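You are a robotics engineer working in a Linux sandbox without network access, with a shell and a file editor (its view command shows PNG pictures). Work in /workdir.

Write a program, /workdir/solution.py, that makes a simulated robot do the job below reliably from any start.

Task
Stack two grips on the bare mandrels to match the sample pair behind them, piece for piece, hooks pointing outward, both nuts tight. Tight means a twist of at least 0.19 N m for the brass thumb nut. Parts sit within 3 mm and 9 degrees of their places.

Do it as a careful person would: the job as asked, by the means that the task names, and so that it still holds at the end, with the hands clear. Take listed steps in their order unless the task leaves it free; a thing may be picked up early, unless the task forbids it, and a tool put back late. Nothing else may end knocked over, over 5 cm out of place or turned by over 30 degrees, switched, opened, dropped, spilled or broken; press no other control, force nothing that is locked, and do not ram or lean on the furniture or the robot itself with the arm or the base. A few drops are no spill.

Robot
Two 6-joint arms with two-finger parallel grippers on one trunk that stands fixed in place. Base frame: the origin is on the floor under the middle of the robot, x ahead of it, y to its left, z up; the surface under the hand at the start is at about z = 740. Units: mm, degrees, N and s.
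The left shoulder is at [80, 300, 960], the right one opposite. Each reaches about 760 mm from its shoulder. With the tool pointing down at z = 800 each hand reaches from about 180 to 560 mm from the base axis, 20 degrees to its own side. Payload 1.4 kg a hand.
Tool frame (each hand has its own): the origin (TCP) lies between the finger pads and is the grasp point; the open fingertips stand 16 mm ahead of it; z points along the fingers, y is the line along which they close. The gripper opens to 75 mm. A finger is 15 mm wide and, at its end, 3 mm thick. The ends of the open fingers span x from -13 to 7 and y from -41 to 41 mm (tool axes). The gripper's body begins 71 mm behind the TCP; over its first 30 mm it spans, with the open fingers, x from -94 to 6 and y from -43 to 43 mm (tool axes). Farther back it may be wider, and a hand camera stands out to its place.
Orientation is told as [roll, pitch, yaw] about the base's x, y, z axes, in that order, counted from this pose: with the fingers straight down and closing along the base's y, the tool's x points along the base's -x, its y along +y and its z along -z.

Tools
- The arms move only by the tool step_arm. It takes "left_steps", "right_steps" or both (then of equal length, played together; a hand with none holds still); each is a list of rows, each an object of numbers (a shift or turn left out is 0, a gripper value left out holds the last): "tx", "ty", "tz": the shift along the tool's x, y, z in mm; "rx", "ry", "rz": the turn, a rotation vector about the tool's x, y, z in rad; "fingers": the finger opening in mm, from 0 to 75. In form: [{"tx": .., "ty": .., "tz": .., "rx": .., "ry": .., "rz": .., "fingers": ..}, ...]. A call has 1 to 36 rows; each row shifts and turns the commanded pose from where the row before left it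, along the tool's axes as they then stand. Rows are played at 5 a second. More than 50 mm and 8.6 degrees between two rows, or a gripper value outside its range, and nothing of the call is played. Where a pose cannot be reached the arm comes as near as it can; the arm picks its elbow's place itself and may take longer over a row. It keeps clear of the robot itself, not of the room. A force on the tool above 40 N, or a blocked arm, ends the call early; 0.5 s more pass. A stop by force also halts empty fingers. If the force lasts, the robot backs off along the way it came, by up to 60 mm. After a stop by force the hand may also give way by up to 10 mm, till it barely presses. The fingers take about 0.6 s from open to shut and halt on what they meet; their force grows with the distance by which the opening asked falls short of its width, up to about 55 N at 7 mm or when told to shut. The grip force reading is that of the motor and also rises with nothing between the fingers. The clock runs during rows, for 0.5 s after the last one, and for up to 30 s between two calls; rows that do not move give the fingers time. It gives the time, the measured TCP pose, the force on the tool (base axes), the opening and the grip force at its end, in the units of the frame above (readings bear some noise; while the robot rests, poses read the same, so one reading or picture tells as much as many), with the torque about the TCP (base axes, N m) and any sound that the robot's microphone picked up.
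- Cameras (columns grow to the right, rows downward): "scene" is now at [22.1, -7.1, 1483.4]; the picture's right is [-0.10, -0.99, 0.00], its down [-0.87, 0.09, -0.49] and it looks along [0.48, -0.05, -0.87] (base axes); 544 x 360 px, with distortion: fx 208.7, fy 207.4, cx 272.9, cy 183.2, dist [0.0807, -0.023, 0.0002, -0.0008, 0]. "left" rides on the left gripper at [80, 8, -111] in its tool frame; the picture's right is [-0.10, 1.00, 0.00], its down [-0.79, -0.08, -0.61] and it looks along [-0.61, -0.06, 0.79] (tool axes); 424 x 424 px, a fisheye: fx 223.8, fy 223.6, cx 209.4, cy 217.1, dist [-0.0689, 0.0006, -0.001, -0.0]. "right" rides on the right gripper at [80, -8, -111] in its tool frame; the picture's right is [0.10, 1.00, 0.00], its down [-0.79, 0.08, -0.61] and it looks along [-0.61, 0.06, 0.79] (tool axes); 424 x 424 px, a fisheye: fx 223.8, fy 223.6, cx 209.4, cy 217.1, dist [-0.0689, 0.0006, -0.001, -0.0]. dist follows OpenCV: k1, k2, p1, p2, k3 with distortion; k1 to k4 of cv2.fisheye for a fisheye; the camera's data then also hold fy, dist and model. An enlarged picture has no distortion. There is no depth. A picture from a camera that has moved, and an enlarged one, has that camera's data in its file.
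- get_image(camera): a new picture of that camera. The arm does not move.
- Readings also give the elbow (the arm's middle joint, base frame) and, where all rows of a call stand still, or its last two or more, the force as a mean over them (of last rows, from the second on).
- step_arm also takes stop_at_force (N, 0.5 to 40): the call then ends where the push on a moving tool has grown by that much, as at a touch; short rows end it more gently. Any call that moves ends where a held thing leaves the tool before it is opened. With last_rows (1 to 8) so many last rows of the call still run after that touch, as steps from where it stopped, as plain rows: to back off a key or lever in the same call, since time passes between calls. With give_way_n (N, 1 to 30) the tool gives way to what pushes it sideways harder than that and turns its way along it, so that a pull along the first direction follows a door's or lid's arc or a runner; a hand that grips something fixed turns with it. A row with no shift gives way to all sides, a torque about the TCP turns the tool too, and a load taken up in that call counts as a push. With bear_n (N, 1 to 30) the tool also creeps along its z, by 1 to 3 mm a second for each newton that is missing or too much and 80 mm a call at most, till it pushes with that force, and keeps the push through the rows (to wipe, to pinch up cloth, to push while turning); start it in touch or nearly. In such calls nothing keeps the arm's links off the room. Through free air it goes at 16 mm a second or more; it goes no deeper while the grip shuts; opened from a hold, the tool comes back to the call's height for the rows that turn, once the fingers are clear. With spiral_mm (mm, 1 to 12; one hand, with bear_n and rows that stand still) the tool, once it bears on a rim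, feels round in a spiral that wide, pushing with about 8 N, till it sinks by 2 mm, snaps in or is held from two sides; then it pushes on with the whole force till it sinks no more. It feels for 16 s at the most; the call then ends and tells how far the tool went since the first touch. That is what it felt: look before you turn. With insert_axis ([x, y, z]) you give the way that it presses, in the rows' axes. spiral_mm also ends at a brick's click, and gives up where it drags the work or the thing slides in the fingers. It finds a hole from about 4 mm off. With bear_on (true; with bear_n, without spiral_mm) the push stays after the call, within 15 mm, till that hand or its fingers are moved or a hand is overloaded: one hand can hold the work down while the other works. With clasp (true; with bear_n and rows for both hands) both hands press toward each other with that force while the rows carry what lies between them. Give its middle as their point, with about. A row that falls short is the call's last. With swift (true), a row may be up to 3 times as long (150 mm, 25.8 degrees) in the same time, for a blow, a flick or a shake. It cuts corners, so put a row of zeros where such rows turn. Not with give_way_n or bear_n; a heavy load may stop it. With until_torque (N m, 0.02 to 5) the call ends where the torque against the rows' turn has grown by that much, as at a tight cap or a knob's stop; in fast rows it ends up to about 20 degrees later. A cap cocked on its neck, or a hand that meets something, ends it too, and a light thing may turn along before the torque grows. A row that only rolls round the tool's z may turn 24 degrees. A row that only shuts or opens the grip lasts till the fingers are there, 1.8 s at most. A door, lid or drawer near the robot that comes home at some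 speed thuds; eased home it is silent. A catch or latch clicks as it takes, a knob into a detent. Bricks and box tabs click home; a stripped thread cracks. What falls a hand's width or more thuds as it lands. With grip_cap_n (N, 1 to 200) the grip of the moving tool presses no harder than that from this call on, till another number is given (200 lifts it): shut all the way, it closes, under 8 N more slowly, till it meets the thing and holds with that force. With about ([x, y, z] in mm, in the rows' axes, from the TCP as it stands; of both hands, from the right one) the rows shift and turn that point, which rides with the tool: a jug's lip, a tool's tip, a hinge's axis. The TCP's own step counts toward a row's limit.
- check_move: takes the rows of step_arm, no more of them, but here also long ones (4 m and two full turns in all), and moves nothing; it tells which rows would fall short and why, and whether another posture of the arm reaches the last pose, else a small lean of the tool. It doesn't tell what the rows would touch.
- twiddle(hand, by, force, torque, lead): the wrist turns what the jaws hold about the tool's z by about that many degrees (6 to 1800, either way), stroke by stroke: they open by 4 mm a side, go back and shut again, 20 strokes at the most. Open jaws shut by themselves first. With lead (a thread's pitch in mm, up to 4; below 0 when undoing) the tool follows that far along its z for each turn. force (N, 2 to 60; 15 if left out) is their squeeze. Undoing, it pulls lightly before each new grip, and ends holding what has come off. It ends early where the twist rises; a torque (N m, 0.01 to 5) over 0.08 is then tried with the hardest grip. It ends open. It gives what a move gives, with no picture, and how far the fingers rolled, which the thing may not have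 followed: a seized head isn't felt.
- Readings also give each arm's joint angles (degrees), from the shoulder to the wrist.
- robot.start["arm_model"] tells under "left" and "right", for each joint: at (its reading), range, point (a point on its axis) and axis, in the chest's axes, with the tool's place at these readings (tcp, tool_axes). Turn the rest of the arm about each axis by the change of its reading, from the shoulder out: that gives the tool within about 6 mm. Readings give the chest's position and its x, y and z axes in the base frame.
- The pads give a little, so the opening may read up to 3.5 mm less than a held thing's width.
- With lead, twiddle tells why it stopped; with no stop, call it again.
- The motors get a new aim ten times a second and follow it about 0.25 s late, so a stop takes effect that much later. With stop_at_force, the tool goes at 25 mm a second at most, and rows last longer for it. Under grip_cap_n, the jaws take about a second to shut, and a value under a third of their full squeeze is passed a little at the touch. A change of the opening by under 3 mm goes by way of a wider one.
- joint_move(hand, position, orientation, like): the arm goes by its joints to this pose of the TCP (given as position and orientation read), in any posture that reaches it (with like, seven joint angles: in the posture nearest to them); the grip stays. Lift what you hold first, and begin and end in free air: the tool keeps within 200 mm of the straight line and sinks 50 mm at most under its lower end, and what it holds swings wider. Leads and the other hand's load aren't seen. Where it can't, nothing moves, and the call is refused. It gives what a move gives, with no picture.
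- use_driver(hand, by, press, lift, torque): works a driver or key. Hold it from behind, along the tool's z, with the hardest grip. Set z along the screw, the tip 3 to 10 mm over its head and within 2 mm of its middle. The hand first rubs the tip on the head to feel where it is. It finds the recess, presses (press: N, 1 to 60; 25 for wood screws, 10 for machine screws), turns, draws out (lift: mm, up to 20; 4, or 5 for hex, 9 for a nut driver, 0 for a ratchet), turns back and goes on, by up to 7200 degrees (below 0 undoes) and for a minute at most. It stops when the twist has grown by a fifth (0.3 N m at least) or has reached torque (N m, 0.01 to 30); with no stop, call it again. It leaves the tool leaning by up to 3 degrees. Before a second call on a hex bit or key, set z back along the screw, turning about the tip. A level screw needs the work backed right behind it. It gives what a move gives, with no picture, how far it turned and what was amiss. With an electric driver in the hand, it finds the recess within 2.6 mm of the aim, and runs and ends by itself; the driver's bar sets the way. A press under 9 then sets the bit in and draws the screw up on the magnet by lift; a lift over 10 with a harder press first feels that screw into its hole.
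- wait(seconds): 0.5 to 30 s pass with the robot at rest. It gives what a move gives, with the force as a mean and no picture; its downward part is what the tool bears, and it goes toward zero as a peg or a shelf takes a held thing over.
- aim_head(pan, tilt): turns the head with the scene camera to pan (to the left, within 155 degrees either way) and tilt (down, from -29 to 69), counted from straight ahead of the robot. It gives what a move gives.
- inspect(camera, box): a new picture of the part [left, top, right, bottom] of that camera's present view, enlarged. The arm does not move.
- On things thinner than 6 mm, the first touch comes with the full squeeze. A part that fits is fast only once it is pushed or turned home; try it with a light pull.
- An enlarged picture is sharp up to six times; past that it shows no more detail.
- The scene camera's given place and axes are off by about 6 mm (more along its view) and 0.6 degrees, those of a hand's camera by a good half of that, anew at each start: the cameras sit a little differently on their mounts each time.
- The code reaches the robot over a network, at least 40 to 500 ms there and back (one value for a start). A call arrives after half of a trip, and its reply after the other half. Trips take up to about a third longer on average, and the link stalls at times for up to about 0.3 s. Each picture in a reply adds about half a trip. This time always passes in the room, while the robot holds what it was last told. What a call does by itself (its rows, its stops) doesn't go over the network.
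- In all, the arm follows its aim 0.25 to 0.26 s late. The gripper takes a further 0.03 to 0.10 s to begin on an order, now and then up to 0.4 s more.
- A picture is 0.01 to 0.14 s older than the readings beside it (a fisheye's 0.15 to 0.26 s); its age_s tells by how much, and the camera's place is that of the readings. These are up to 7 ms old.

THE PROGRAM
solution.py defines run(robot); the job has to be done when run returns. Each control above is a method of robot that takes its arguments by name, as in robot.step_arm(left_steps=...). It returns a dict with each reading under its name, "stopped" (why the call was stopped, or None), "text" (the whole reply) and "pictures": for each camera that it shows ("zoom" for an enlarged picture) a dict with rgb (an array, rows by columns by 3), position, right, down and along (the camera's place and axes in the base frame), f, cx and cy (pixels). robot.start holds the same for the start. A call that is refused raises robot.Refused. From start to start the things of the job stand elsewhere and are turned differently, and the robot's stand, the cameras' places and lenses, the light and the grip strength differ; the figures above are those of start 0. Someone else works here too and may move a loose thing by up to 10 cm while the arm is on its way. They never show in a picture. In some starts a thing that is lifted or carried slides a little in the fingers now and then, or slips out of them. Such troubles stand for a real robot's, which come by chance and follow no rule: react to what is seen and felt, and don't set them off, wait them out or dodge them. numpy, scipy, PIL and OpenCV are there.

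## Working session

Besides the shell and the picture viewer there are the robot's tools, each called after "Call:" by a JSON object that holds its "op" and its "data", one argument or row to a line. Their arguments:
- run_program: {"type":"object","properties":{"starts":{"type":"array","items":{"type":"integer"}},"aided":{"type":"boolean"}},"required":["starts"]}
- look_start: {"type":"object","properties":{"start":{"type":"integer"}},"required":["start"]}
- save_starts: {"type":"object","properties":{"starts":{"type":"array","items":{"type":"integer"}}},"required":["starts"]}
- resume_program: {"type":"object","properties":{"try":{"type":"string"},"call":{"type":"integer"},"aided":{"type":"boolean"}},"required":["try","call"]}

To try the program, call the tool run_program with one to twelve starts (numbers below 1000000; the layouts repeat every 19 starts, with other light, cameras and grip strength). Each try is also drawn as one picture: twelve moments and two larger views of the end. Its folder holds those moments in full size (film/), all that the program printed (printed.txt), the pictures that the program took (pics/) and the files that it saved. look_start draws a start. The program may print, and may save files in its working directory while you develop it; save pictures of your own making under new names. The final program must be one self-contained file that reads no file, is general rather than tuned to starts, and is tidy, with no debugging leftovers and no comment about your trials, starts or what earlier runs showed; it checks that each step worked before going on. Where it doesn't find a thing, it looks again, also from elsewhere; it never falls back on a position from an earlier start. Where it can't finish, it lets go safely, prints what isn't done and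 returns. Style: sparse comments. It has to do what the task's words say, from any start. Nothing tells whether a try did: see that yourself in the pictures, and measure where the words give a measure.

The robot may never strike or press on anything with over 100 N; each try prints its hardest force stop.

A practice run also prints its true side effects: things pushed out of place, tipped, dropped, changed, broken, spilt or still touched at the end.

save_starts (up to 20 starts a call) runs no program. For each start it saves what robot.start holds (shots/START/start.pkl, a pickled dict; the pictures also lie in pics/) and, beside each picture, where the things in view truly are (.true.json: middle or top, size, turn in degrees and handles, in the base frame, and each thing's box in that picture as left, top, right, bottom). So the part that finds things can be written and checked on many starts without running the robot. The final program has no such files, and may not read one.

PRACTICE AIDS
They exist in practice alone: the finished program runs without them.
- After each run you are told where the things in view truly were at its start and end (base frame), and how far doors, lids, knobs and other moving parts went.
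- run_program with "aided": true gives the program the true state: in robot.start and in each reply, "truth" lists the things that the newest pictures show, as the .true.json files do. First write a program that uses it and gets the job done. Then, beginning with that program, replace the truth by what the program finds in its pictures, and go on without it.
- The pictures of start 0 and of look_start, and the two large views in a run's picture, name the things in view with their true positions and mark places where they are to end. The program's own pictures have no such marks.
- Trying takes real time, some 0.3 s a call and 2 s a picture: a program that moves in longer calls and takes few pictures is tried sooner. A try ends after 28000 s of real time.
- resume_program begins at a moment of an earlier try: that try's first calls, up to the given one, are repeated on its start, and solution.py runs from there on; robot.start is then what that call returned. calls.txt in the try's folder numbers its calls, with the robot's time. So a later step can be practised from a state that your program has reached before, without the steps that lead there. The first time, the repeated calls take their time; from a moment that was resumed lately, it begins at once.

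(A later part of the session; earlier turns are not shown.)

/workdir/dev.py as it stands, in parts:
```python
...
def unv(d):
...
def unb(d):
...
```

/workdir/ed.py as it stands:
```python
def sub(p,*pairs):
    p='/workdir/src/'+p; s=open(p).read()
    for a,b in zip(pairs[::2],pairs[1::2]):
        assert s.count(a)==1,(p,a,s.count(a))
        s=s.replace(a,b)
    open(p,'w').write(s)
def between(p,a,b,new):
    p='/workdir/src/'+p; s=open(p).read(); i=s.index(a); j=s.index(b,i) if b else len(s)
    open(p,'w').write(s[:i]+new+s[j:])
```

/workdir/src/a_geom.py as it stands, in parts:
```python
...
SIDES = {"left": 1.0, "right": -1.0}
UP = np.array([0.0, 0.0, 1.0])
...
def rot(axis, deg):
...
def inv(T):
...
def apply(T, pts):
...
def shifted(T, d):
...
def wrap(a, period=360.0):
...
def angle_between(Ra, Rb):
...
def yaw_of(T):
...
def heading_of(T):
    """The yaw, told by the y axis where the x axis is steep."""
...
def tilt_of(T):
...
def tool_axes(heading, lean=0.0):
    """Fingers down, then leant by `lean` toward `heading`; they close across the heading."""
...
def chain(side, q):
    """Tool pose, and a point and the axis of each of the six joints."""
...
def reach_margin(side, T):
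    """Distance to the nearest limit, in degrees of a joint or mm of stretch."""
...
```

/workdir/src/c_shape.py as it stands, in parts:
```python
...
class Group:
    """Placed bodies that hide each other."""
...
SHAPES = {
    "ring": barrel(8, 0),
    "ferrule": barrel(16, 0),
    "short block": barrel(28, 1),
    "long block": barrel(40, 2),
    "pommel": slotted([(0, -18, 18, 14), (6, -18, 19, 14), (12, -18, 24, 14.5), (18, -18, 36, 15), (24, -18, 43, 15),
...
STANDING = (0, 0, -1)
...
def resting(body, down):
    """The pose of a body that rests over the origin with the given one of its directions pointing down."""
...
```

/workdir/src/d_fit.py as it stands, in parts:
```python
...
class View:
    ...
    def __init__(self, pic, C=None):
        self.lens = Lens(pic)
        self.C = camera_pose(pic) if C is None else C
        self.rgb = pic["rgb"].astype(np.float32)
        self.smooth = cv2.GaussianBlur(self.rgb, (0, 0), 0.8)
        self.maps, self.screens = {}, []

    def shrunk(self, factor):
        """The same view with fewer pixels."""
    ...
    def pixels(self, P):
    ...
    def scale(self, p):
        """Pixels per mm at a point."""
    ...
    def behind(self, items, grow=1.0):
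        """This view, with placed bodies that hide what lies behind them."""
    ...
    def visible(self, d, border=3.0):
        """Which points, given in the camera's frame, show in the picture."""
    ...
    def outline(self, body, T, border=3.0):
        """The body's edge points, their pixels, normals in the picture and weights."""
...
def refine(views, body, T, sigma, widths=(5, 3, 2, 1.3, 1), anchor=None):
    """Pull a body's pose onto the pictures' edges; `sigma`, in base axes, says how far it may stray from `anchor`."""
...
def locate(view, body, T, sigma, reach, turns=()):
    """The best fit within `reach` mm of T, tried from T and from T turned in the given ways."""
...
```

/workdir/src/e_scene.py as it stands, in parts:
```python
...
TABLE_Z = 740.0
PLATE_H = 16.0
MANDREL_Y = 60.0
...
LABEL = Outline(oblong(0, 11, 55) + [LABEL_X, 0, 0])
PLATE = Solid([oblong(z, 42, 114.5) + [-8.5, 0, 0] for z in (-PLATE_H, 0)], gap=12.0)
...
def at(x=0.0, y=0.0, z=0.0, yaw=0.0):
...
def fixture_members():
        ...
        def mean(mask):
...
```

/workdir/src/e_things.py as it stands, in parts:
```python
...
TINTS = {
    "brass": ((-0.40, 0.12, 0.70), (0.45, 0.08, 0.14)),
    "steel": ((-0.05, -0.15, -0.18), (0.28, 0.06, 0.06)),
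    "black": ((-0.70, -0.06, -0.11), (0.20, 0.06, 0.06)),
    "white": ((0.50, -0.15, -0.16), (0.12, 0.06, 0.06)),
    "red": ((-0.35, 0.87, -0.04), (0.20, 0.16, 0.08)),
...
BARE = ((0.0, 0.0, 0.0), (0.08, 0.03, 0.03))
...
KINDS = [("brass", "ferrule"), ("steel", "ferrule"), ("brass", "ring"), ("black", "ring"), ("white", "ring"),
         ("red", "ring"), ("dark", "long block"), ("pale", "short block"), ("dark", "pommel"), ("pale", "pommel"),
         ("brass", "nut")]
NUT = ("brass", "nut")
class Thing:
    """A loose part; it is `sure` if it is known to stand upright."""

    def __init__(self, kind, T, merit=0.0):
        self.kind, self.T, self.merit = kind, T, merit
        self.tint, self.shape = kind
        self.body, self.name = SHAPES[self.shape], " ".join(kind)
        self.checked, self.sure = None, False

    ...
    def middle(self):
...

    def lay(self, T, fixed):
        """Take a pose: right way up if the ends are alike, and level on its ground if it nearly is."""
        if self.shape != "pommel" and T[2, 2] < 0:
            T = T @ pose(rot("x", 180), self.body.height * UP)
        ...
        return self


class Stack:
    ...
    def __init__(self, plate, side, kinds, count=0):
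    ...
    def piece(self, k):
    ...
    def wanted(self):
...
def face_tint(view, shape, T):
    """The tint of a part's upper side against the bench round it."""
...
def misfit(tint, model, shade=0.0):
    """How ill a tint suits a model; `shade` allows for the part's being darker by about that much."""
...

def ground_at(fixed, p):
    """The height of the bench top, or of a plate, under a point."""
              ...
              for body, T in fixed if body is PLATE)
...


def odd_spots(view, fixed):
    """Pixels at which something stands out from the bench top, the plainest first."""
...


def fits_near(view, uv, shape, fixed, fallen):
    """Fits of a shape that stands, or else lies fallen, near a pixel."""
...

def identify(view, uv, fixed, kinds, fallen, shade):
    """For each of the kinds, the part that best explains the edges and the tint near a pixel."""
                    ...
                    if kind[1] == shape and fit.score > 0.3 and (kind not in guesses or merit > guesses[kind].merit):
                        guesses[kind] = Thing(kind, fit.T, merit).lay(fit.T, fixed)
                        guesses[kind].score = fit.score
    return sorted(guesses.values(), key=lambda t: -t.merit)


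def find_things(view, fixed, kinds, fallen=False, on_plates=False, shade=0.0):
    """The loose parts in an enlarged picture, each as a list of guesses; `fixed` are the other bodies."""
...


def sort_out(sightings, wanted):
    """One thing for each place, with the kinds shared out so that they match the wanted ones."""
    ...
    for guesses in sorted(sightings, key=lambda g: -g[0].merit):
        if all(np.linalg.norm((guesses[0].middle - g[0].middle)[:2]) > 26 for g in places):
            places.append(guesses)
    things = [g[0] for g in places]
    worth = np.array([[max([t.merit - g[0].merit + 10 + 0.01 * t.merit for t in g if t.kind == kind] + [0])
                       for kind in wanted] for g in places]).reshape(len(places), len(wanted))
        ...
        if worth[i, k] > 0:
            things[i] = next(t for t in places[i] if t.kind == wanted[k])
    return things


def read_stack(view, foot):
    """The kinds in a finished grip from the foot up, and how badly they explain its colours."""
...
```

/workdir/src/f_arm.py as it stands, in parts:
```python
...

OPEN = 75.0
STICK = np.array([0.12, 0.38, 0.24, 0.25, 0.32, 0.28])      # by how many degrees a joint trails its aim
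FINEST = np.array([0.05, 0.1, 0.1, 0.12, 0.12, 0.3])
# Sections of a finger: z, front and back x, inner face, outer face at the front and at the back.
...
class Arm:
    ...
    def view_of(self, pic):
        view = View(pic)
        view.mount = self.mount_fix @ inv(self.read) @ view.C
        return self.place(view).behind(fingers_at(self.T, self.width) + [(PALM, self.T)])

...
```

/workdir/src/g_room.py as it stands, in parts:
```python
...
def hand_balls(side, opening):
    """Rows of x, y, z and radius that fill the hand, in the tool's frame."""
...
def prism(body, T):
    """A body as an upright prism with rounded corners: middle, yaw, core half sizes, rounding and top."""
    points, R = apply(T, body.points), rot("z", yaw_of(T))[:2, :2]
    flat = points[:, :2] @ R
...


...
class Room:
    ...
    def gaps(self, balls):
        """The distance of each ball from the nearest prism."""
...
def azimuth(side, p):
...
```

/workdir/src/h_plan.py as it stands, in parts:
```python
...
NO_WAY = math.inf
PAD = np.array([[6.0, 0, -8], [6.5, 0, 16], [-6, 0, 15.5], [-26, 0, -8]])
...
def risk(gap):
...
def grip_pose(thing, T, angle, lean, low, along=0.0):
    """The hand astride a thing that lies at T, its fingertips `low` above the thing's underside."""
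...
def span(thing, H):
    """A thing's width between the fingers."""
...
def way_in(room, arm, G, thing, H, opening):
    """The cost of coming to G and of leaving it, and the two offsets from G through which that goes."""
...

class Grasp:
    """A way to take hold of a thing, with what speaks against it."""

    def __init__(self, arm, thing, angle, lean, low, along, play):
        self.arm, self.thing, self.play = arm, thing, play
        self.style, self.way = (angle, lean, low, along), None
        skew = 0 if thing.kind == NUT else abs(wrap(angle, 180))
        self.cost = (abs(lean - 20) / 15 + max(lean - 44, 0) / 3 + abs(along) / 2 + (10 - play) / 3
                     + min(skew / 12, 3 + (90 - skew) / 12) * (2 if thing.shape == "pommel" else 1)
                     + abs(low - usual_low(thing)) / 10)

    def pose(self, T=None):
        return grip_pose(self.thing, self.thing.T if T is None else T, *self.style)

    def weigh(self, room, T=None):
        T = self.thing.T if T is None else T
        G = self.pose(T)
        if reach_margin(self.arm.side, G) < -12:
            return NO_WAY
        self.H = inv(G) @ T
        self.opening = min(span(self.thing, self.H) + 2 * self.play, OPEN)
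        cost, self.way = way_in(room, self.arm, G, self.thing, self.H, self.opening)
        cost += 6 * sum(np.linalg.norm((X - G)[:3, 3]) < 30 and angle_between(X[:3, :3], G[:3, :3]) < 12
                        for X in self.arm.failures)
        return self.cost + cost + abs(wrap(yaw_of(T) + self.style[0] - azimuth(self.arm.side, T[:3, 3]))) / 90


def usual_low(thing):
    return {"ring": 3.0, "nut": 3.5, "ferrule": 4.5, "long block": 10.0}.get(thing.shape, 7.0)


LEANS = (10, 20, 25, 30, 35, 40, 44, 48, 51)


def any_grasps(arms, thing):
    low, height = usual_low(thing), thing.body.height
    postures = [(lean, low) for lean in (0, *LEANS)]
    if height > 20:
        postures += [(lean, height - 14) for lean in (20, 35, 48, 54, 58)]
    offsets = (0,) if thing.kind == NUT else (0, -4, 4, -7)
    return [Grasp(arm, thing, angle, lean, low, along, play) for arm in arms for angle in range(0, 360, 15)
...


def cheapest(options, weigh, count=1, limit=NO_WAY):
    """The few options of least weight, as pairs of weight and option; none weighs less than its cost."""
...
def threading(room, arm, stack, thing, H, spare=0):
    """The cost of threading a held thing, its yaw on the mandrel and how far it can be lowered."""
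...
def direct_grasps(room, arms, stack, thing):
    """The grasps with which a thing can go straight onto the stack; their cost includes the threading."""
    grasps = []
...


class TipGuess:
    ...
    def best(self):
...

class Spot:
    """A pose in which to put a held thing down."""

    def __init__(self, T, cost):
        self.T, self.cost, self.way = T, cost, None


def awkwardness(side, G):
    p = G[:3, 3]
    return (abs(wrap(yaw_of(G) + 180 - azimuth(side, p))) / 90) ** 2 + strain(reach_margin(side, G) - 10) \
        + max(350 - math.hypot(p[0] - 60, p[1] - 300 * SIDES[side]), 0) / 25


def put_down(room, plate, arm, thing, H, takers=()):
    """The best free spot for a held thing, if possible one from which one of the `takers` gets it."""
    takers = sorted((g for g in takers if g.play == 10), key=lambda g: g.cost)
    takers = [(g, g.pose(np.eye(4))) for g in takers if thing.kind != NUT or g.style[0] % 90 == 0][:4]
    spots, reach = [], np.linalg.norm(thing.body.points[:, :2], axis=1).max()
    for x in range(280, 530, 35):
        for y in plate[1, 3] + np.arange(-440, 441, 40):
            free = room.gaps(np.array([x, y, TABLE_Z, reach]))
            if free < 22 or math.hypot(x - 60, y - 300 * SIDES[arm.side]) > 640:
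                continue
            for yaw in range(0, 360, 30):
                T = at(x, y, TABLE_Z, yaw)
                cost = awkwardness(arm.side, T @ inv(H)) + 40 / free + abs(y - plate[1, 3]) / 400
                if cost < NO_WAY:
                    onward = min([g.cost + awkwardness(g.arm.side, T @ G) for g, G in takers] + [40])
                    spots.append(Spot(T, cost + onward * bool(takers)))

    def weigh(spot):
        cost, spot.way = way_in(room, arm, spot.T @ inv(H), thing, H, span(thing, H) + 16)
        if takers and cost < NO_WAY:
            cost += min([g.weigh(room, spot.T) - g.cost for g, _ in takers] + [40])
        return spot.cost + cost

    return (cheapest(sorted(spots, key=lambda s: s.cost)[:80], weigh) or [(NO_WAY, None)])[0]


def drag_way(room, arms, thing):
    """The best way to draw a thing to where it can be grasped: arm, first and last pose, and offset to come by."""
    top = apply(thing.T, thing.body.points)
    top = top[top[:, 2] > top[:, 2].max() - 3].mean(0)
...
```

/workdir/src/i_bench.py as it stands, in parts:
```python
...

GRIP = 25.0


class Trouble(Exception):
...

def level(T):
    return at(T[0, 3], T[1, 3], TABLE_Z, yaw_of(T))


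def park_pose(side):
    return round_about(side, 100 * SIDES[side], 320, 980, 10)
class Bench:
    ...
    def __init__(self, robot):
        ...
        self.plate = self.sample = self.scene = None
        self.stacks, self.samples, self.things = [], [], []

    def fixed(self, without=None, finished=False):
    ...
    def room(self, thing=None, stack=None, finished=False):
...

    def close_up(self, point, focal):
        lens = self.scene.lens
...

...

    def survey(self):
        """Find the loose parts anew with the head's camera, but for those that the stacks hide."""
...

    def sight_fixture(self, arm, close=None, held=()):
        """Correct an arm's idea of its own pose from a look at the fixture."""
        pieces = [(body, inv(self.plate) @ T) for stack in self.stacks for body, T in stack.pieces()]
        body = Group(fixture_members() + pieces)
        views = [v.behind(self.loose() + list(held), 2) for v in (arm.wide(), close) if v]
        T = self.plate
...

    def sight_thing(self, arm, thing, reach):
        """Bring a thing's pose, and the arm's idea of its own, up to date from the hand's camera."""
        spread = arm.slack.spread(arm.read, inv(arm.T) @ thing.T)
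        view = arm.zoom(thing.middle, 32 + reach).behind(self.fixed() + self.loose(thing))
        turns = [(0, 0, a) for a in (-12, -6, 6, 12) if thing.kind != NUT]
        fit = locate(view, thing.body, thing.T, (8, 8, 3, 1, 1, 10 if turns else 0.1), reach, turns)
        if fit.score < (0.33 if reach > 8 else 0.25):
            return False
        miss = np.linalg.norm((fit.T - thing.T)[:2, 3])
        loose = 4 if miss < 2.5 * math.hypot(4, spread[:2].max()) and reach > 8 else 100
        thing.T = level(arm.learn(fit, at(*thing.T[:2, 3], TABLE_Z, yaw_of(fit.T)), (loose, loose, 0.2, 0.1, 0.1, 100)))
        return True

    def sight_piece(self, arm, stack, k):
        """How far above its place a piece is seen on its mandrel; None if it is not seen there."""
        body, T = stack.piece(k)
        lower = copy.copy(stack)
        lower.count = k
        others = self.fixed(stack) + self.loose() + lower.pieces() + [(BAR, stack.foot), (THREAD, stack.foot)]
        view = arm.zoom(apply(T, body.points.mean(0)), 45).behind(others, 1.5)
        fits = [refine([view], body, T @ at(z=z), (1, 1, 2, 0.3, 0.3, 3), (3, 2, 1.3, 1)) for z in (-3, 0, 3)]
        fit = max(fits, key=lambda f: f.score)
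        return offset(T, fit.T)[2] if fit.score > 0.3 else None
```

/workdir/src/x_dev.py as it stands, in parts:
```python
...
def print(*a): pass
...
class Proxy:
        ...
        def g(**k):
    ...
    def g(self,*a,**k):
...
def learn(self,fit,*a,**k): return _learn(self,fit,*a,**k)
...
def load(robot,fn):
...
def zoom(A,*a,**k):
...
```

```bash
cd /workdir && cat dev.py | cut -c1-240; cat lg.sh mont.py; grep -h "piece ('brass', 'nut')" runs/029*/log.txt runs/028*/log.txt | cut -c1-130 | tail -40; grep -h "TQ" runs/031_start46/log.txt | cut -c1-420
```

```text
import glob, json, sys, pickle
for f in sorted(glob.glob('/workdir/src/[a-w]_*.py')): exec(compile(open(f).read(),f,'exec'))
exec(open('/workdir/src/x_base.py').read())
from mont import mont
np.set_printoptions(precision=2,suppress=True,linewidth=200)
def loadpic(fn):
    p=json.load(open(fn.replace('.png','.json'))); p['rgb']=cv2.imread(fn)[:,:,::-1].copy(); return p
def bgr(a): return np.ascontiguousarray(a[:,:,::-1])
def rectify(pic,C,O,ex,ey,w,h,res):
    u,v=np.meshgrid((np.arange(int(w/res))+.5)*res-w/2,(np.arange(int(h/res))+.5)*res-h/2)
    X=np.asarray(O,float)+u[...,None]*np.asarray(ex,float)+v[...,None]*np.asarray(ey,float)
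    uv=Lens(pic).project(apply(inv(C),X)).astype(np.float32)
    return bgr(cv2.remap(pic['rgb'],uv[...,0],uv[...,1],cv2.INTER_CUBIC))
def grid(im,res,step):
    h,w=im.shape[:2]; o=im.copy()
    for k in range(-40,41):
        x=int(round(w/2+k*step/res)); y=int(round(h/2+k*step/res))
        cv2.line(o,(x,0),(x,h),(255,255,0) if k else (0,0,255),1); cv2.line(o,(0,y),(w,y),(255,255,0) if k else (0,0,255),1)
    return cv2.addWeighted(im,.75,o,.25,0)
def draw(view,items,scale=1,gamma=1):
    im=bgr((255*(view.rgb/255)**gamma).astype(np.uint8)); im=cv2.resize(im,None,fx=scale,fy=scale,interpolation=cv2.INTER_CUBIC)
    for it in items:
        col=it[2] if len(it)>2 else (0,255,0)
        for u in view.outline(it[0],it[1])[1]:
            x,y=np.round((u+.5)*scale-.5).astype(int); im[y:y+1+(scale>1),x:x+1+(scale>1)]=col
    return im
def shape_of(name):
    return 'nut' if 'nut' in name else 'pommel' if 'pommel' in name else 'ferrule' if 'ferrule' in name else 'long block' if 'dark grip' in name else 'short block' if 'pale grip' in name else 'ring'
def true_pose(t,hook=12.5):
    T=pose(rot('z',t['yaw']),t['centre'])
    return T@pose(None,[-hook if 'pommel' in t['name'] else 0,0,-t['size'][2]/2])
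def fit_params(build,par,sig,obs,psig,iters=6,widths=(3,2,1.5,1.2,1,1),verbose=True):
    """build(par,k)->body ; obs = list of [views,T]; joint fit of shape parameters and poses"""
    names=list(par); x0=np.array([par[n] for n in names],float); x=x0.copy(); sg=np.array([sig.get(n,1.) for n in names]); anchors=[o[1] for o in obs]
    for it in range(iters):
        H=np.diag(1/sg**2); g=-(x-x0)/sg**2; wd=widths[min(it,len(widths)-1)]; sc=[]
        for k,o in enumerate(obs):
            b=build(dict(zip(names,x)),k); f=refine(o[0],b,o[1],psig,widths=(wd,wd),anchor=anchors[k]); o[1]=T=f.T; sc.append(f.score)
            bs=[build(dict(zip(names,x+0.05*e)),k) for e in np.eye(len(x))]
            Js=[];Jp=[];G=[];Ws=[]
            for v in o[0]:
                P,uv,n,W=v.outline(b,T); gap,st=v.edge_offsets(uv,n,wd)
                Jp.append(np.stack([((v.pixels(apply(moved(T,.01*e),P))-uv)*n).sum(1)/.01 for e in np.eye(6)],1))
                cols=[]
                for b2 in bs:
                    P2,u2,n2,_=v.outline(b2,T); d,i=spatial.cKDTree(P2).query(P)
                    cols.append(np.where((d<.6)&(abs((n2[i]*n).sum(1))>.995),((u2[i]-uv)*n).sum(1)/.05,0).clip(-40,40))
                Js.append(np.stack(cols,1)); G.append(gap); Ws.append(W*st**2/(1+(gap/wd)**2)**2)
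            Js,Jp,G,Ws=map(np.concatenate,(Js,Jp,G,Ws)); pr=np.diag(1/np.array(psig,float)**2)
            A=Jp.T@(Jp*Ws[:,None])+pr; B=Jp.T@(Js*Ws[:,None]); gp=Jp.T@(Ws*G)-pr@offset(anchors[k],T)
            H+=Js.T@(Js*Ws[:,None])-B.T@np.linalg.solve(A,B); g+=Js.T@(Ws*G)-B.T@np.linalg.solve(A,gp)
        x=x+np.linalg.solve(H,g)
    if verbose: print(' '.join('%s=%.2f(%.2f)'%a for a in zip(names,x,np.sqrt(np.diag(np.linalg.inv(H))))),'score %.3f'%np.mean(sc))
    return dict(zip(names,x))
def make(cls,d): o=cls.__new__(cls); o.__dict__.update(d); return o
def unv(d):
    rgb=cv2.imdecode(d['png'],1).astype(np.float32)
    return make(View,dict(lens=make(Lens,d['lens']),C=d['C'],rgb=rgb,smooth=cv2.GaussianBlur(rgb,(0,0),.8),maps={},screens=d['screens']))
def unb(d):
    B=Bench(None); B.plate,B.sample=d['plate'],d['sample']; B.stacks=[make(Stack,s) for s in d['stacks']]; B.samples=[make(Stack,s) for s in d['samples']]; B.things=[Thing(*t) for t in d['things']]; return B
def crop(view,p,r=45,size=200,items=()):
    uv=view.pixels(np.array(p,float)); k=r*view.scale(np.array(p,float)); s=size/2/k
    M=np.array([[s,0,size/2-s*uv[0]],[0,s,size/2-s*uv[1]]]); im=cv2.warpAffine(bgr((255*(view.rgb/255)**.75).astype(np.uint8)),M,(size,size),flags=cv2.INTER_CUBIC)
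    for it in items:
        for u in view.outline(it[0],it[1])[1]:
            cv2.circle(im,tuple(np.round(M@[*u,1]).astype(int).tolist()),0,it[2] if len(it)>2 else (0,255,0),1)
    return im
def label(im,t): cv2.putText(im,t,(2,11),0,.38,(0,0,0),2); cv2.putText(im,t,(2,11),0,.38,(0,255,255),1); return im
#!/bin/bash
# lg.sh run start from to [all]
awk -v a=$3 -v b=$4 '$1+0>=a && $1+0<=b' runs/$1_start$2/log.txt | { if [ -z "$5" ]; then grep -v -E " play | corr "; else cat; fi; } | sed -E 's/ Q .*//; s/ +/ /g; s/\[ /[/g; s/^ ?([0-9]+) [0-9.]+/\1/; s/array//g; s/; the commanded.*//' | cut -c1-${W:-120}
import sys, cv2, numpy as np
def mont(files, out, cols=2, scale=1.0, label=True):
    ims=[cv2.imread(f) if isinstance(f,str) else f for f in files]
    ims=[cv2.resize(i,None,fx=scale,fy=scale,interpolation=cv2.INTER_CUBIC) if scale!=1 else i.copy() for i in ims]
    if label:
        for k,(i,f) in enumerate(zip(ims,files)):
            if isinstance(f,str): cv2.putText(i,'/'.join(f.split('/')[-3::2]),(3,12),0,0.4,(0,255,255),1)
    h=max(i.shape[0] for i in ims); w=max(i.shape[1] for i in ims)
    rows=(len(ims)+cols-1)//cols
    M=np.zeros((rows*h,cols*w,3),np.uint8)
    for k,i in enumerate(ims):
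        r,c=divmod(k,cols); M[r*h:r*h+i.shape[0],c*w:c*w+i.shape[1]]=i
    cv2.imwrite(out,M)
if __name__=='__main__':
    mont(sys.argv[4:],sys.argv[1],int(sys.argv[2]),float(sys.argv[3]))
def scatter(fn,panels,cols,xl,yl,w=240,h=170):
    import numpy as np, cv2
    rows=-(-len(panels)//cols); im=np.full((rows*h,cols*w,3),255,np.uint8)
    for k,(x,y,c,t) in enumerate(panels):
        o=im[k//cols*h:(k//cols+1)*h,k%cols*w:(k%cols+1)*w]; cv2.rectangle(o,(0,0),(w-1,h-1),(0,0,0),1)
        X=lambda v:int((v-xl[0])/(xl[1]-xl[0])*w); Y=lambda v:int(h-(v-yl[0])/(yl[1]-yl[0])*h)
        cv2.line(o,(X(0),0),(X(0),h),(200,200,200)); cv2.line(o,(0,Y(0)),(w,Y(0)),(200,200,200))
        for a,b,cc in zip(x,y,c): cv2.circle(o,(X(np.clip(a,*xl)),Y(np.clip(b,*yl))),2,[(0,0,255),(255,0,0),(0,160,0)][int(cc)],-1)
        cv2.putText(o,t,(3,12),0,.4,(0,0,0))
    cv2.imwrite(fn,im)
 530 1079.3    piece ('brass', 'nut') 0.1 0.62 len 103 [ 1.4  0.3  0.1  0.   0.1 -0. ] d0181
 630 1307.6    piece ('brass', 'nut') -0.5 0.56 len 42 [ 0.4 -0.  -0.5 -0.   0.1 -0. ] d0183
 805 1549.7    piece ('brass', 'nut') 1.6 0.58 len 111 [ 1.6 -0.4  1.6 -0.   0.1 -0. ] d0231
 908 1805.1    piece ('brass', 'nut') 0.2 0.45 len 53 [ 0.6  0.8  0.2 -0.  -0.  -0.1] d0233
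 333  633.5    piece ('brass', 'nut') 0.5 0.49 len 103 [-0.  -1.4  0.5  0.1  0.   0.1] d0123
 470 1039.4    piece ('brass', 'nut') -0.1 0.47 len 48 [ 0.2  0.  -0.1  0.   0.1 -0.1] d0125
 861 1751.4    piece ('brass', 'nut') 0.7 0.57 len 95 [-1.1 -0.1  0.7 -0.  -0.1 -0. ] d0246
 950 1995.0    piece ('brass', 'nut') 0.1 0.40 len 47 [ 0.1 -0.   0.1 -0.   0.   0. ] d0248
 493 1022.5    piece ('brass', 'nut') 1.3 0.58 len 105 [ 0.2 -1.6  1.3  0.   0.1  0. ] d0157
 588 1262.5    piece ('brass', 'nut') 0.1 0.51 len 46 [ 0.2 -0.1  0.1 -0.1  0.   0.2] d0159
 386  713.2    piece ('brass', 'nut') 0.5 0.59 len 102 [ 0.7 -0.6  0.5  0.   0.   0. ] d0137
 520 1112.9    piece ('brass', 'nut') -0.1 0.31 len 46 [-0.1 -0.2 -0.1  0.  -0.   0.1] d0139
 748 1462.8    piece ('brass', 'nut') 1.8 0.60 len 107 [ 0.6  1.   1.8 -0.   0.1  0. ] d0204
 491 1046.4    piece ('brass', 'nut') 1.2 0.56 len 106 [ 0.2 -1.1  1.2  0.   0.  -0.1] d0167
 691 1583.2    piece ('brass', 'nut') -0.0 0.51 len 44 [ 0.4  0.1 -0.   0.   0.1 -0.3] d0169
 905 1969.5    piece ('brass', 'nut') 2.5 0.62 len 113 [-0.1  0.8  2.5  0.  -0.   0.1] d0239
1034 2346.5    piece ('brass', 'nut') None 0.22 len 60 [ 0.6  0.8 -0.6  0.   0.   0. ] d0241
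1050 2384.6    piece ('brass', 'nut') None 0.22 len 59 [ 0.6  0.7 -0.6  0.   0.  -0. ] d0242
 473 1009.0    piece ('brass', 'nut') 1.7 0.47 len 111 [ 0.7  0.3  1.7  0.   0.  -0.1] d0175
 559 1278.9    piece ('brass', 'nut') 1.7 0.48 len 82 [-0.7 -0.5  1.7  0.  -0.  -0. ] d0177
 449  895.9    piece ('brass', 'nut') 0.9 0.58 len 109 [ 0.6 -0.5  0.9  0.   0.   0.1] d0155
 608 1310.2    piece ('brass', 'nut') -0.5 0.44 len 47 [ 0.3 -0.  -0.5 -0.   0.   0. ] d0157
 891 1819.3    piece ('brass', 'nut') 1.3 0.51 len 107 [ 1.7 -0.3  1.3 -0.   0.1 -0. ] d0240
1053 2199.6    piece ('brass', 'nut') 0.4 0.38 len 55 [ 0.3  0.1  0.4 -0.   0.   0. ] d0242
 292  458.3    piece ('brass', 'nut') 2.0 0.59 len 105 [ 1.1  0.2  2.   0.   0.1 -0. ] d0137
 338  542.3    piece ('brass', 'nut') None 0.11 len 78 [-0.4 -0.1  2.8 -0.  -0.  -0. ] d0152
 198  346.0    piece ('brass', 'nut') None 0.10 len 99 [ 0.2  0.2  2.6 -0.   0.   0. ] d0091
 488  966.0 TQ 22 grip 20.7 0/0.02/33 3/0.13/30 7/0.12/26 11/0.19/22 15/0.13/18 20/0.09/14 24/0.08/10 28/0.11/6 32/0.15/2 36/0.10/-2
 544 1004.7 TQ 200 grip 55.1 -0/-0.02/-2 1/0.32/-2 3/0.35/-2 6/0.48/-2 10/0.34/-2 12/0.48/-3 14/0.54/-3 17/0.76/-3 20/0.72/-3 23/0.54/-3 26/0.67/-4 29/0.49/-4 33/0.49/-4 35/0.54/-4 38/0.64/-4 41/0.64/-5 44/0.75/-5 48/0.37/-5 51/0.45/-5 54/0.46/-5 58/0.45/-5 60/0.57/-5 62/0.82/-6 65/0.68/-6 68/0.81/-6
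 600 1044.4 TQ 200 grip 54.8 -0/0.07/-6 1/0.45/-6 3/0.64/-6 6/0.52/-7 9/0.47/-7 13/0.42/-7 15/0.44/-7 17/0.68/-7 20/0.65/-7 23/0.66/-7 26/0.71/-8 29/0.58/-8 33/0.63/-8 36/0.47/-8 39/0.58/-8 41/0.70/-8 44/0.73/-9 47/0.64/-9 51/0.57/-9 54/0.49/-9 57/0.54/-9 61/0.37/-9 63/0.51/-9 66/0.58/-9 68/0.84/-10
 629 1065.8 TQ 200 grip 55.3 0/0.06/-10 0/0.47/-10 2/0.52/-10 6/0.53/-10 9/0.45/-10 13/0.39/-10 16/0.34/-10 19/0.57/-11 21/0.43/-11 24/0.55/-11 26/0.59/-11 30/0.56/-11
```

```bash
cd /workdir && cat > /tmp/e1.py <<'EOF'
import sys; sys.path.insert(0,'/workdir')
from ed import *
sub('e_things.py',
'''    def __init__(self, kind, T, merit=0.0):
        self.kind, self.T, self.merit = kind, T, merit
''','''    def __init__(self, kind, T, merit=0.0, score=0.0):
        self.kind, self.T, self.merit, self.score = kind, T, merit, score
''',
'''                        guesses[kind] = Thing(kind, fit.T, merit).lay(fit.T, fixed)
                        guesses[kind].score = fit.score
''','''                        guesses[kind] = Thing(kind, fit.T, merit, fit.score).lay(fit.T, fixed)
''',
'''    things = [g[0] for g in places]
''','''    things = [g[0] if g[0].merit > 20 else None for g in places]
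''',
'''            things[i] = next(t for t in places[i] if t.kind == wanted[k])
    return things
''','''            things[i] = next(t for t in places[i] if t.kind == wanted[k])
    return [thing for thing in things if thing]
''')
sub('i_bench.py',
'''def level(T):
    return at(T[0, 3], T[1, 3], TABLE_Z, yaw_of(T))


''','',
'''GRIP = 25.0
''','''GRIP = 25.0
HAND_SHADE = 0.22       # by how much parts look darker from the hand than from the head
''',
'''        self.stacks, self.samples, self.things = [], [], []
''','''        self.stacks, self.samples, self.things, self.let_downs = [], [], [], []
''',
'''    def close_up(''','''    def missing(self):
        return collections.Counter(self.wanted()) - collections.Counter(t.kind for t in self.things)

    def close_up(''')
between('i_bench.py','    def survey(self)','    def sight_fixture','''    def doubted(self, sightings):
        """The sightings, marked down where a hand has looked for such a part in vain."""
        for guess in itertools.chain(*sightings):
            guess.merit -= 15 * sum(t.kind == guess.kind and t.near(guess, 20) for t in self.let_downs)
        ranked = (sorted(guesses, key=lambda t: -t.merit) for guesses in sightings)
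        return [guesses for guesses in ranked if guesses[0].merit > 4]

    def survey(self, fallen):
        """Find the loose parts anew with the head's camera, but for those that the stacks hide."""
        fixed, known = self.fixed(), self.things
        scene = self.scene.behind(fixed, 4)
        hidden = [t for t in known if scene.visible(apply(inv(scene.C) @ t.T, t.body.points)).mean() < 0.8]
        views = [self.close_up([x, self.plate[1, 3] + y, TABLE_Z + 10], 900) for x in (375, 650) for y in (-390, 0, 390)]
        sightings = self.doubted([guesses for view in views for guesses in find_things(view, fixed, KINDS, fallen)])
        self.things = sort_out(sightings + [[Thing(t.kind, t.T, 100)] for t in hidden], self.wanted())
        for k, thing in enumerate(self.things):
            thing.sure = not fallen
            same = (t for t in known if t.kind == thing.kind and t.upright == thing.upright and t.near(thing, 10))
            self.things[k] = next(same, thing)
        for view in views:
            self.look_for_missing(view, 0.0)

    def look_for_missing(self, view, shade):
        if self.missing():
            found = find_things(view, self.fixed() + self.loose(), list(self.missing()), True, True, shade)
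            for best, *_ in sorted(self.doubted(found), key=lambda guesses: -guesses[0].merit):
                if best.merit > 10 and best.kind in self.missing():
                    self.things.append(best)

    def with_pieces(self, *more):
        """The fixture and what is on its mandrels as one body."""
        pieces = [piece for stack in self.stacks for piece in stack.pieces()] + list(more)
        return Group(fixture_members() + [(body, inv(self.plate) @ T) for body, T in pieces])

''')
sub('i_bench.py',
'''        pieces = [(body, inv(self.plate) @ T) for stack in self.stacks for body, T in stack.pieces()]
        body = Group(fixture_members() + pieces)
        views''','''        body = self.with_pieces()
        views''')
between('i_bench.py','    def sight_thing',None,'''    def sight_thing(self, arm, thing, reach):
        """Bring a thing's pose, and the arm's idea of its own, up to date from the hand's camera."""
        spread, first_look = arm.slack.spread(arm.read, inv(arm.T) @ thing.T), reach > 8
        view = arm.zoom(thing.middle, 32 + reach).behind(self.fixed() + self.loose(thing))
        turns = [thing.T[2, :3] * a for a in (-12, -6, 6, 12) if thing.kind != NUT or not thing.upright]
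        tilt = 1 if thing.upright else 6
        fit = locate(view, thing.body, thing.T, (8, 8, 3, tilt, tilt, 10 if turns else 0.1), reach, turns)
        if first_look and (fit.score < 0.4 or not thing.sure):
            fit = self.any_rest(view, thing, fit)
            tint = face_tint(view, thing.shape, fit.T)
            if fit.score < 0.33 and misfit(tint, TINTS[thing.tint], HAND_SHADE) > 9:
                return False
        if fit.score < 0.25:
            return False
        before = thing.T
        thing.sure = thing.lay(fit.T, self.fixed()).upright
        if thing.sure and tilt_of(fit.T) < 4 and abs(fit.T[2, 3] - thing.T[2, 3]) < 4 + 3 * spread[2]:
            miss = np.linalg.norm((fit.T - before)[:2, 3])
            loose = 4 if first_look and tilt == 1 and miss < 2.5 * math.hypot(4, spread[:2].max()) else 100
            known = shifted(thing.T, (before - thing.T)[:3, 3] * [1, 1, 0] * (loose == 4))
            thing.lay(arm.learn(fit, known, (loose, loose, 0.2, 0.1, 0.1, 100)), self.fixed())
        return True

    def any_rest(self, view, thing, fit):
        """The given fit, or a clearly better one of the thing standing or lying anyhow."""
        small = view.shrunk(min(1.4 / view.scale(thing.middle), 1))
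        for fallen in (False, True):
            rough = fits_near(small, small.pixels(thing.middle), thing.shape, self.fixed(), fallen)
            for start in sorted(rough, key=lambda f: -f.merit)[:3]:
                other = refine([view], thing.body, start.T, (8, 8, 3, 6, 6, 10) if fallen else (8, 8, 3, 1, 1, 10))
                if other.merit > max(fit.merit, 0) * (1.2 if fallen and tilt_of(fit.T) < 9 else 1):
                    fit = other
        return fit

    def sight_piece(self, arm, stack):
        """How much better a look at a mandrel is explained with the next piece on it than without."""
        body, T = stack.piece(stack.count)
        view = arm.zoom(apply(T, body.points.mean(0)), 45).behind(self.loose())
        on, off = (refine([view], group, self.plate, (2.5, 2.5, 2.5, 0.3, 0.3, 0.3), (6, 4, 3, 2, 1.3, 1))
                   for group in (self.with_pieces((body, T)), self.with_pieces()))
        return on.merit - off.merit

    def mismatches(self):
        """The sides on which the head's camera doesn't show a grip like the sample's."""
        view = self.close_up(apply(self.plate, [-10, 0, 65]), 1400)
        return [s.side for s in self.stacks if read_stack(view, self.plate @ at(y=SIDES[s.side] * MANDREL_Y))[0] != s.kinds]
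''')
sub('e_things.py','''    def lay(self''','''    def near(self, other, distance):
        return np.linalg.norm((self.middle - other.middle)[:2]) < distance

    def lay(self''',
'''        if all(np.linalg.norm((guesses[0].middle - g[0].middle)[:2]) > 26 for g in places):''',
'''        if not any(guesses[0].near(g[0], 26) for g in places):''')
EOF
python3 /tmp/e1.py; cat > k45.py <<'EOF'
exec(open('dev.py').read())
import time
# hand look-outs: hide each fallen/any thing from the list and see whether the looks find it; and phantoms
for f in sorted(glob.glob('runs/%s/k*_drop.pkl'%sys.argv[1])):
    d=pickle.load(open(f,'rb')); B=unb(d['bench']); tiles=[unv(v) for v in d['tiles']]; looks=[unv(v) for v in d['looks']]
    B.things=sort_out([g for v in tiles for g in find_things(v,B.fixed(),KINDS,True)],B.wanted())
    for v in tiles: B.look_for_missing(v,0)
    print(f[5:16],list(B.missing()),len(B.things))
    for v in looks:
        t0=time.time(); P=[t for t in B.things if v.behind(B.fixed()).visible(apply(inv(v.C)@t.T,t.body.points),10).mean()>.7]
        S=find_things(v,B.fixed(),KINDS,True,True,HAND_SHADE); out=[]
        for t in P:
            m=[g for g in S if g[0].near(t,25)]; o=[x for g in m for x in g if x.kind==t.kind]
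            out.append('%s%s:%s'%(t.tint[:2],t.shape[:2]+'*'*(not t.upright),'-' if not o else '%d'%o[0].merit+('' if o[0].upright==t.upright else 'T')+('' if m[0][0].kind==t.kind else '?')))
        ph=[(g[0].name,g[0].middle.astype(int).tolist(),int(g[0].merit)) for g in S if not any(g[0].near(t,25) for t in B.things)]
        print('  %.0fs'%(time.time()-t0),*out,'PH',ph)
EOF
export OMP_NUM_THREADS=1; (python3 k45.py '031_start4[01]' > /tmp/o1 2>&1 &) ; timeout 560 python3 k45.py '031_start4[245]' > /tmp/o2 2>&1; cat /tmp/o1 /tmp/o2
```

```text
031_start40 [] 17
  47s dalo:59 brfe:37 stfe:37? reri:44 blri:34 pash:47 pash:43 papo:37 whri:36 brnu:18T? blri:36 brnu*:10 PH [('white ring', [450, 25, 760], 8), ('steel ferrule', [453, 21, 754], 4), ('steel ferrule', [450, -20, 768], 4)]
  52s reri:28 papo:44 blri:30 whri:22 whri:41 brri:15? PH [('steel ferrule', [451, 41, 771], 23), ('steel ferrule', [451, -22, 771], 22), ('steel ferrule', [451, 25, 771], 24), ('steel ferrule', [687, 46, 769], 23), ('steel ferrule', [688, -25, 769], 19)]
  42s reri:45 blri:16 pash:42 pash:40 papo:16 whri:32 dapo*:28 brnu*:17 PH [('pale pommel', [664, 647, 761], 13), ('pale pommel', [420, 67, 760], 7), ('pale pommel', [447, -30, 764], 4), ('steel ferrule', [451, 15, 754], 5), ('white ring', [443, 48, 760], 4), ('pale pommel', [476, 135, 759], 5)]
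  30s dalo:65 brfe:56 stfe:44? reri:42 reri:49 pash:36 papo:32 blri:41 whri:25 whri:38 brnu:38 blri:44 PH [('white ring', [454, -20, 760], 17), ('steel ferrule', [450, 26, 767], 14)]
  41s blri:40 whri:38 whri:44 blri:29 PH [('steel ferrule', [451, -27, 771], 26), ('white ring', [447, 7, 770], 32), ('steel ferrule', [451, 6, 771], 30), ('dark long block', [689, -69, 776], 8), ('black ring', [472, -114, 753], 12), ('steel ferrule', [687, -40, 769], 26), ('pale pommel', [703, 54, 777], 13), ('black ring', [482, -115, 757], 5)]
  34s brfe:50 reri:52 brri:32 brnu:30 blri:54 PH [('pale pommel', [653, -643, 761], 10), ('white ring', [450, -22, 760], 13), ('pale pommel', [420, -40, 759], 12), ('steel ferrule', [448, 16, 770], 6), ('pale pommel', [417, -82, 759], 6)]
031_start41 [] 17
  25s stfe:51 pash:45 reri:52 brfe:36 blri:45 pash:49 brnu:46 whri:50 blri:23T brnu:37 papo*:17 PH [('white ring', [463, 68, 760], 16), ('white ring', [466, 40, 760], 13), ('steel ferrule', [462, 95, 768], 16), ('steel ferrule', [462, 30, 767], 16)]
  54s blri:48 blri:39 brri:29 PH [('white ring', [469, 71, 760], 16), ('steel ferrule', [462, 30, 771], 26), ('white ring', [462, 59, 766], 19), ('steel ferrule', [702, 23, 768], 21), ('brass ring', [742, 114, 760], 7), ('pale pommel', [710, 132, 771], 8), ('white ring', [706, 64, 760], 15), ('white ring', [705, 95, 760], 11), ('pale pommel', [707, 111, 761], 6), ('pale pommel', [711, 133, 771], 9)]
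  41s dapo:56 stfe:44 blri:31 pash:48 whri:47 brnu:39 PH [('dark pommel', [569, 708, 762], 17), ('white ring', [461, 71, 760], 17), ('white ring', [456, 99, 760], 7), ('black ring', [673, 126, 750], 11), ('black ring', [674, 149, 750], 12), ('pale pommel', [693, 75, 762], 4), ('pale pommel', [694, 67, 762], 5), ('pale pommel', [692, 136, 763], 13), ('pale pommel', [695, -24, 761], 16)]
  27s stfe:54 pash:48 reri:56 brfe:54 blri:44 pash:43 brnu:31 blri:50 blri:49 whri:47 brri:44 dalo*:- papo*:44 PH [('white ring', [462, 30, 760], 22), ('white ring', [460, 57, 766], 23), ('white ring', [461, 57, 766], 23), ('pale short block', [450, -83, 758], 7)]
  45s pash:50 reri:43 blri:58 reri:57 blri:47 blri:54 PH [('white ring', [459, 12, 770], 30), ('white ring', [459, 40, 770], 37), ('white ring', [459, 65, 770], 34), ('white ring', [459, 55, 770], 37), ('white ring', [459, 30, 770], 34), ('white ring', [459, 24, 770], 32), ('white ring', [459, 27, 770], 33), ('steel ferrule', [704, 11, 768], 28), ('white ring', [709, 36, 760], 19)]
  25s pash:44 reri:59 brfe:55 reri:38 blri:29 whri:49 brri:29 PH [('white ring', [461, 27, 760], 17), ('white ring', [462, 27, 760], 19), ('pale pommel', [432, 14, 760], 13), ('white ring', [464, 82, 760], 9)]
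```

```bash
cd /workdir && cat > /tmp/e2.py <<'EOF'
import sys; sys.path.insert(0,'/workdir')
from ed import *
sub('d_fit.py','''        self.maps, self.screens = {}, []
''','''        self.maps, self.screens, self.shade = {}, [], 0.0
''')
sub('f_arm.py','''        view.mount = self.mount_fix @ inv(self.read) @ view.C
''','''        view.mount, view.shade = self.mount_fix @ inv(self.read) @ view.C, HAND_SHADE
''','''OPEN = 75.0
''','''OPEN = 75.0
HAND_SHADE = 0.22       # by how much parts look darker from the hand than from the head
''')
between('e_things.py','def ground_at','def odd_spots','''def lies_over(outline, fixed, p, margin=0.0):
    """Whether a point is over the given part of one of the plates."""
    middle, half = outline.points[:, :2].mean(0), np.ptp(outline.points[:, :2], axis=0) / 2 + margin
    return any(np.all(np.abs(apply(inv(T), p)[:2] - middle) < half) for body, T in fixed if body is PLATE)


def ground_at(fixed, p):
    return TABLE_Z + PLATE_H * lies_over(PLATE, fixed, p)


''')
between('e_things.py','def identify','def find_things','''def identify(view, uv, fixed, kinds, fallen):
    """For each of the kinds, the part that best explains the edges and the tint near a pixel."""
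    guesses = []
    for lying in (False, True)[:1 + fallen]:
        if lying and any(guess.score > 0.62 for guess in guesses):
            break
        for shape in dict.fromkeys(kind[1] for kind in kinds):
            for fit in fits_near(view, uv, shape, fixed, lying):
                tint = face_tint(view, shape, fit.T)
                label = tint[0] > -0.3 and lies_over(LABEL, fixed, apply(fit.T, SHAPES[shape].points.mean(0)), 7)
                if fit.score > 0.3 and misfit(tint, BARE) > 5 and not label:
                    merit, shade = fit.merit * (1 - 0.15 * lying), view.shade + 0.1 * lying
                    guesses += [Thing(kind, fit.T, merit - 1.5 * misfit(tint, TINTS[kind[0]], shade), fit.score)
                                for kind in kinds if kind[1] == shape]
    best = {guess.kind: guess for guess in sorted(guesses, key=lambda t: t.merit)}
    return sorted((guess.lay(guess.T, fixed) for guess in best.values()), key=lambda t: -t.merit)


''')
sub('e_things.py','fallen=False, on_plates=False, shade=0.0)','fallen, on_plates=False)','kinds, fallen, shade)','kinds, fallen)')
sub('i_bench.py','''HAND_SHADE = 0.22       # by how much parts look darker from the hand than from the head
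''','','TINTS[thing.tint], HAND_SHADE)','TINTS[thing.tint], view.shade)',
'''        """Find the loose parts anew with the head's camera, but for those that the stacks hide."""''',
'''        """Find the loose parts anew with the head's camera, but for those that are hidden; give back its views."""''')
between('i_bench.py','''        for view in views:
            self.look_for_missing''','    def with_pieces','''        return views

    def look_for_missing(self, views):
        """Go through the views till all parts are plainly seen; failing that, try the mandrels, then weak signs."""
        found, gains = [], collections.Counter()
        for view in views if self.missing() else ():
            found += self.doubted(find_things(view, self.fixed() + self.loose(), list(self.missing()), True, True))
            if self.take_up(found, 24):
                return
            gains.update({s: self.next_piece_gain(view, s) for s in self.stacks if s.wanted[:1] in [[k] for k in self.missing()]})
        for stack, gain in gains.most_common():
            stack.count += gain > 10 and stack.wanted[0] in self.missing()
        self.take_up(found, 8)

    def take_up(self, sightings, least):
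        for guess in sorted(itertools.chain(*sightings), key=lambda t: -t.merit):
            if guess.merit > least and guess.kind in self.missing() and not any(guess.near(t, 12) for t in self.things):
                self.things.append(guess)
        return not self.missing()

''')
between('i_bench.py','    def sight_piece','    def mismatches','''    def next_piece_gain(self, view, stack):
        """How much better a view is explained with a stack's next piece on its mandrel than without."""
        views, sigma = [view.behind(self.loose())], (2.5, 2.5, 2.5, 0.3, 0.3, 0.3)
        on, off = (refine(views, group, self.plate, sigma, (6, 4, 3, 2, 1.3, 1))
                   for group in (self.with_pieces(stack.piece(stack.count)), self.with_pieces()))
        return on.merit - off.merit

''')
sub('i_bench.py','''for s in self.stacks if s.wanted[:1] in [[k] for k in self.missing()]})''','''for s in self.stacks if self.lacks(s)})''',
'''stack.count += gain > 10 and stack.wanted[0] in self.missing()''','''stack.count += gain > 10 and self.lacks(stack)''',
'''    def close_up(''','''    def lacks(self, stack):
        return any(kind in self.missing() for kind in stack.wanted[:1])

    def close_up(''')

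# planning
sub('g_room.py','rot("z", yaw_of(T))[:2, :2]','rot("z", heading_of(T))[:2, :2]')
between('h_plan.py','class Grasp:','def usual_low','''class Grasp:
    """A way to take hold of a standing thing, with what speaks against it."""

    def __init__(self, arm, thing, angle, lean, low, along, play):
        self.arm, self.thing, self.play = arm, thing, play
        self.style, self.way = (angle, lean, low, along), None
        skew = 0 if thing.kind == NUT else abs(wrap(angle, 180))
        self.cost = (abs(lean - 20) / 15 + max(lean - 44, 0) / 3 + abs(along) / 2 + (10 - play) / 3
                     + min(skew / 12, 3 + (90 - skew) / 12) * (2 if thing.shape == "pommel" else 1)
                     + abs(low - usual_low(thing)) / 10)

    def pose(self, T=None):
        return grip_pose(self.thing, self.thing.T if T is None else T, *self.style)

    def weigh(self, room, T=None):
        T = self.thing.T if T is None else T
        G = self.pose(T)
        if reach_margin(self.arm.side, G) < -12:
            return NO_WAY
        self.H = inv(G) @ T
        self.opening = min(span(self.thing, self.H) + 2 * self.play, OPEN)
        cost, self.way = way_in(room, self.arm, G, self.thing, self.H, self.opening)
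        cost += 6 * sum(np.linalg.norm((X - G)[:3, 3]) < 30 and angle_between(X[:3, :3], G[:3, :3]) < 12
                        for X in self.arm.failures)
        return self.cost + cost + abs(wrap(heading_of(G) + 180 - azimuth(self.arm.side, T[:3, 3]))) / 90


class Tumble(Grasp):
    """A way to take hold of a fallen thing from which a change of lean sets it down with `down` downward."""

    def __init__(self, arm, thing, down, angle, lean, along, play):
        self.arm, self.thing, self.play = arm, thing, play
        self.style, self.way = (down, angle, lean, along), None
        self.cost = abs(lean - 10) / 30 + abs(along) / 3 + (10 - play) / 3
        self.cost += footing(arm.side, thing, inv(self.pose()) @ thing.T, [down])[0]

    def pose(self, T=None):
        T = self.thing.T if T is None else T
        down, angle, lean, along = self.style
        way, body = T[:3, :3] @ down, self.thing.body
        R = tool_axes(math.degrees(math.atan2(way[1], way[0])) + angle, lean)
        points = apply(T, body.points)
        p = apply(T, core_of(self.thing) + along * np.array(down)) - 9 * R[:, 2]
        p += R[:, 1] * (((points - p) @ R[:, 1]).min() + np.ptp(points @ R[:, 1]) / 2)
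        return pose(R, p + UP * max(points[:, 2].min() + 3 - (p + PAD @ R.T)[:, 2].min(), 0))


def core_of(thing):
    return np.array([6.0, 0, 21] if thing.shape == "pommel" else [0, 0, thing.body.height / 2])


def rests(thing):
    """What may point down when a thing is set down; a pommel on its head is righted by way of its back."""
    return [STANDING, (-1, 0, 0) if thing.shape == "pommel" else (0, 0, 1)]


def footing(side, thing, H, downs):
    """The best way to set a held thing down: its cost, the level frame under it in the tool's axes, and its rest."""
    balls, points = hand_balls(side, round(span(thing, H) + 16)), apply(H, thing.body.points)
    tipping = math.degrees(math.atan2(13, thing.body.height / 2))
    ways = []
    for down in downs:
        rest, d = resting(thing.body, down), H[:3, :3] @ down
        ideal, aside = math.degrees(math.atan2(d[0], d[2])), math.degrees(math.asin(np.clip(d[1], -1, 1)))
        for lean in {np.clip(ideal, -42, 58), *range(-42, 59, 4)}:
            R = rot("y", lean - ideal) @ H[:3, :3] @ rest[:3, :3].T
            heights, foot = balls[:, :3] @ R[:, 2] - balls[:, 3], (points @ R[:, 2]).min()
            fall = max(foot - heights[balls[:, 2] > -40].min() + 1, 0)
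            cost = (10 * (wrap(lean - ideal) / (0.6 * tipping)) ** 2 + abs(wrap(lean - ideal)) / 20 + abs(aside) / 10
                    + fall / 3 + risk(heights[balls[:, 2] <= -40].min() - foot + fall - 4) + 12 * abs(down[0]))
            ways.append((cost, pose(R, H[:3, 3] - R @ rest[:3, 3] * 0 + R[:, 2] * (foot - fall - H[:3, 3] @ R[:, 2])), rest))
    return min(ways, key=lambda way: way[0])


''')
sub('h_plan.py',' - R @ rest[:3, 3] * 0','',
'''def any_grasps(arms, thing):
''','''def any_grasps(arms, thing):
    if not thing.upright:
        return [Tumble(arm, thing, *style) for arm in arms for style in itertools.product(
            rests(thing), (0, 180), range(-40, 51, 10), (0, -5) if thing.body.height > 20 else (0,), (10, 5))]
''',
'''    """The grasps with which a thing can go straight onto the stack; their cost includes the threading."""''',
'''    """The grasps with which a standing thing can go straight onto the stack; their cost includes the threading."""''')
between('h_plan.py','class Spot:','def awkwardness','''class Spot:
    """A level place on which to put a held thing down."""

    def __init__(self, T, cost):
        self.T, self.cost, self.way = T, cost, None


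''')
between('h_plan.py','def put_down','def drag_way','''def put_down(room, plate, arm, thing, H, takers=()):
    """The best free spot for a held thing, if possible one from which one of the `takers` gets it."""
    trouble, foot, rest = footing(arm.side, thing, H, rests(thing))
    takers = sorted((g for g in takers if g.play == 10 and tilt_of(rest) < 1), key=lambda g: g.cost)
    takers = [(g, g.pose(np.eye(4))) for g in takers if thing.kind != NUT or g.style[0] % 90 == 0][:4]
    spots, reach = [], np.linalg.norm(apply(rest, thing.body.points)[:, :2], axis=1).max() + min(trouble, 10)
    for x in range(280, 530, 35):
        for y in plate[1, 3] + np.arange(-440, 441, 40):
            free = room.gaps(np.array([x, y, TABLE_Z, reach]))
            if free < 22 or math.hypot(x - 60, y - 300 * SIDES[arm.side]) > 640:
                continue
            for yaw in range(0, 360, 30):
                T = at(x, y, TABLE_Z, yaw)
                cost = awkwardness(arm.side, T @ inv(foot)) + 40 / free + abs(y - plate[1, 3]) / 400
                if cost < NO_WAY:
                    onward = min([g.cost + awkwardness(g.arm.side, T @ G) for g, G in takers] + [40])
                    spots.append(Spot(T, cost + onward * bool(takers)))

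    def weigh(spot):
        cost, spot.way = way_in(room, arm, spot.T @ inv(foot), thing, H, span(thing, H) + 16)
        if takers and cost < NO_WAY:
            cost += min([g.weigh(room, spot.T) - g.cost for g, _ in takers] + [40])
        return spot.cost + cost

    spots.sort(key=lambda s: s.cost)
    return (cheapest(spots[:80], weigh) or cheapest(spots[80::7], weigh) or [(NO_WAY, None)])[0]


''')
sub('h_plan.py','wrap(yaw_of(G) + 180 - azimuth(side, p))','wrap(heading_of(G) + 180 - azimuth(side, p))')
EOF
python3 /tmp/e2.py
```

```text
(no output)
```

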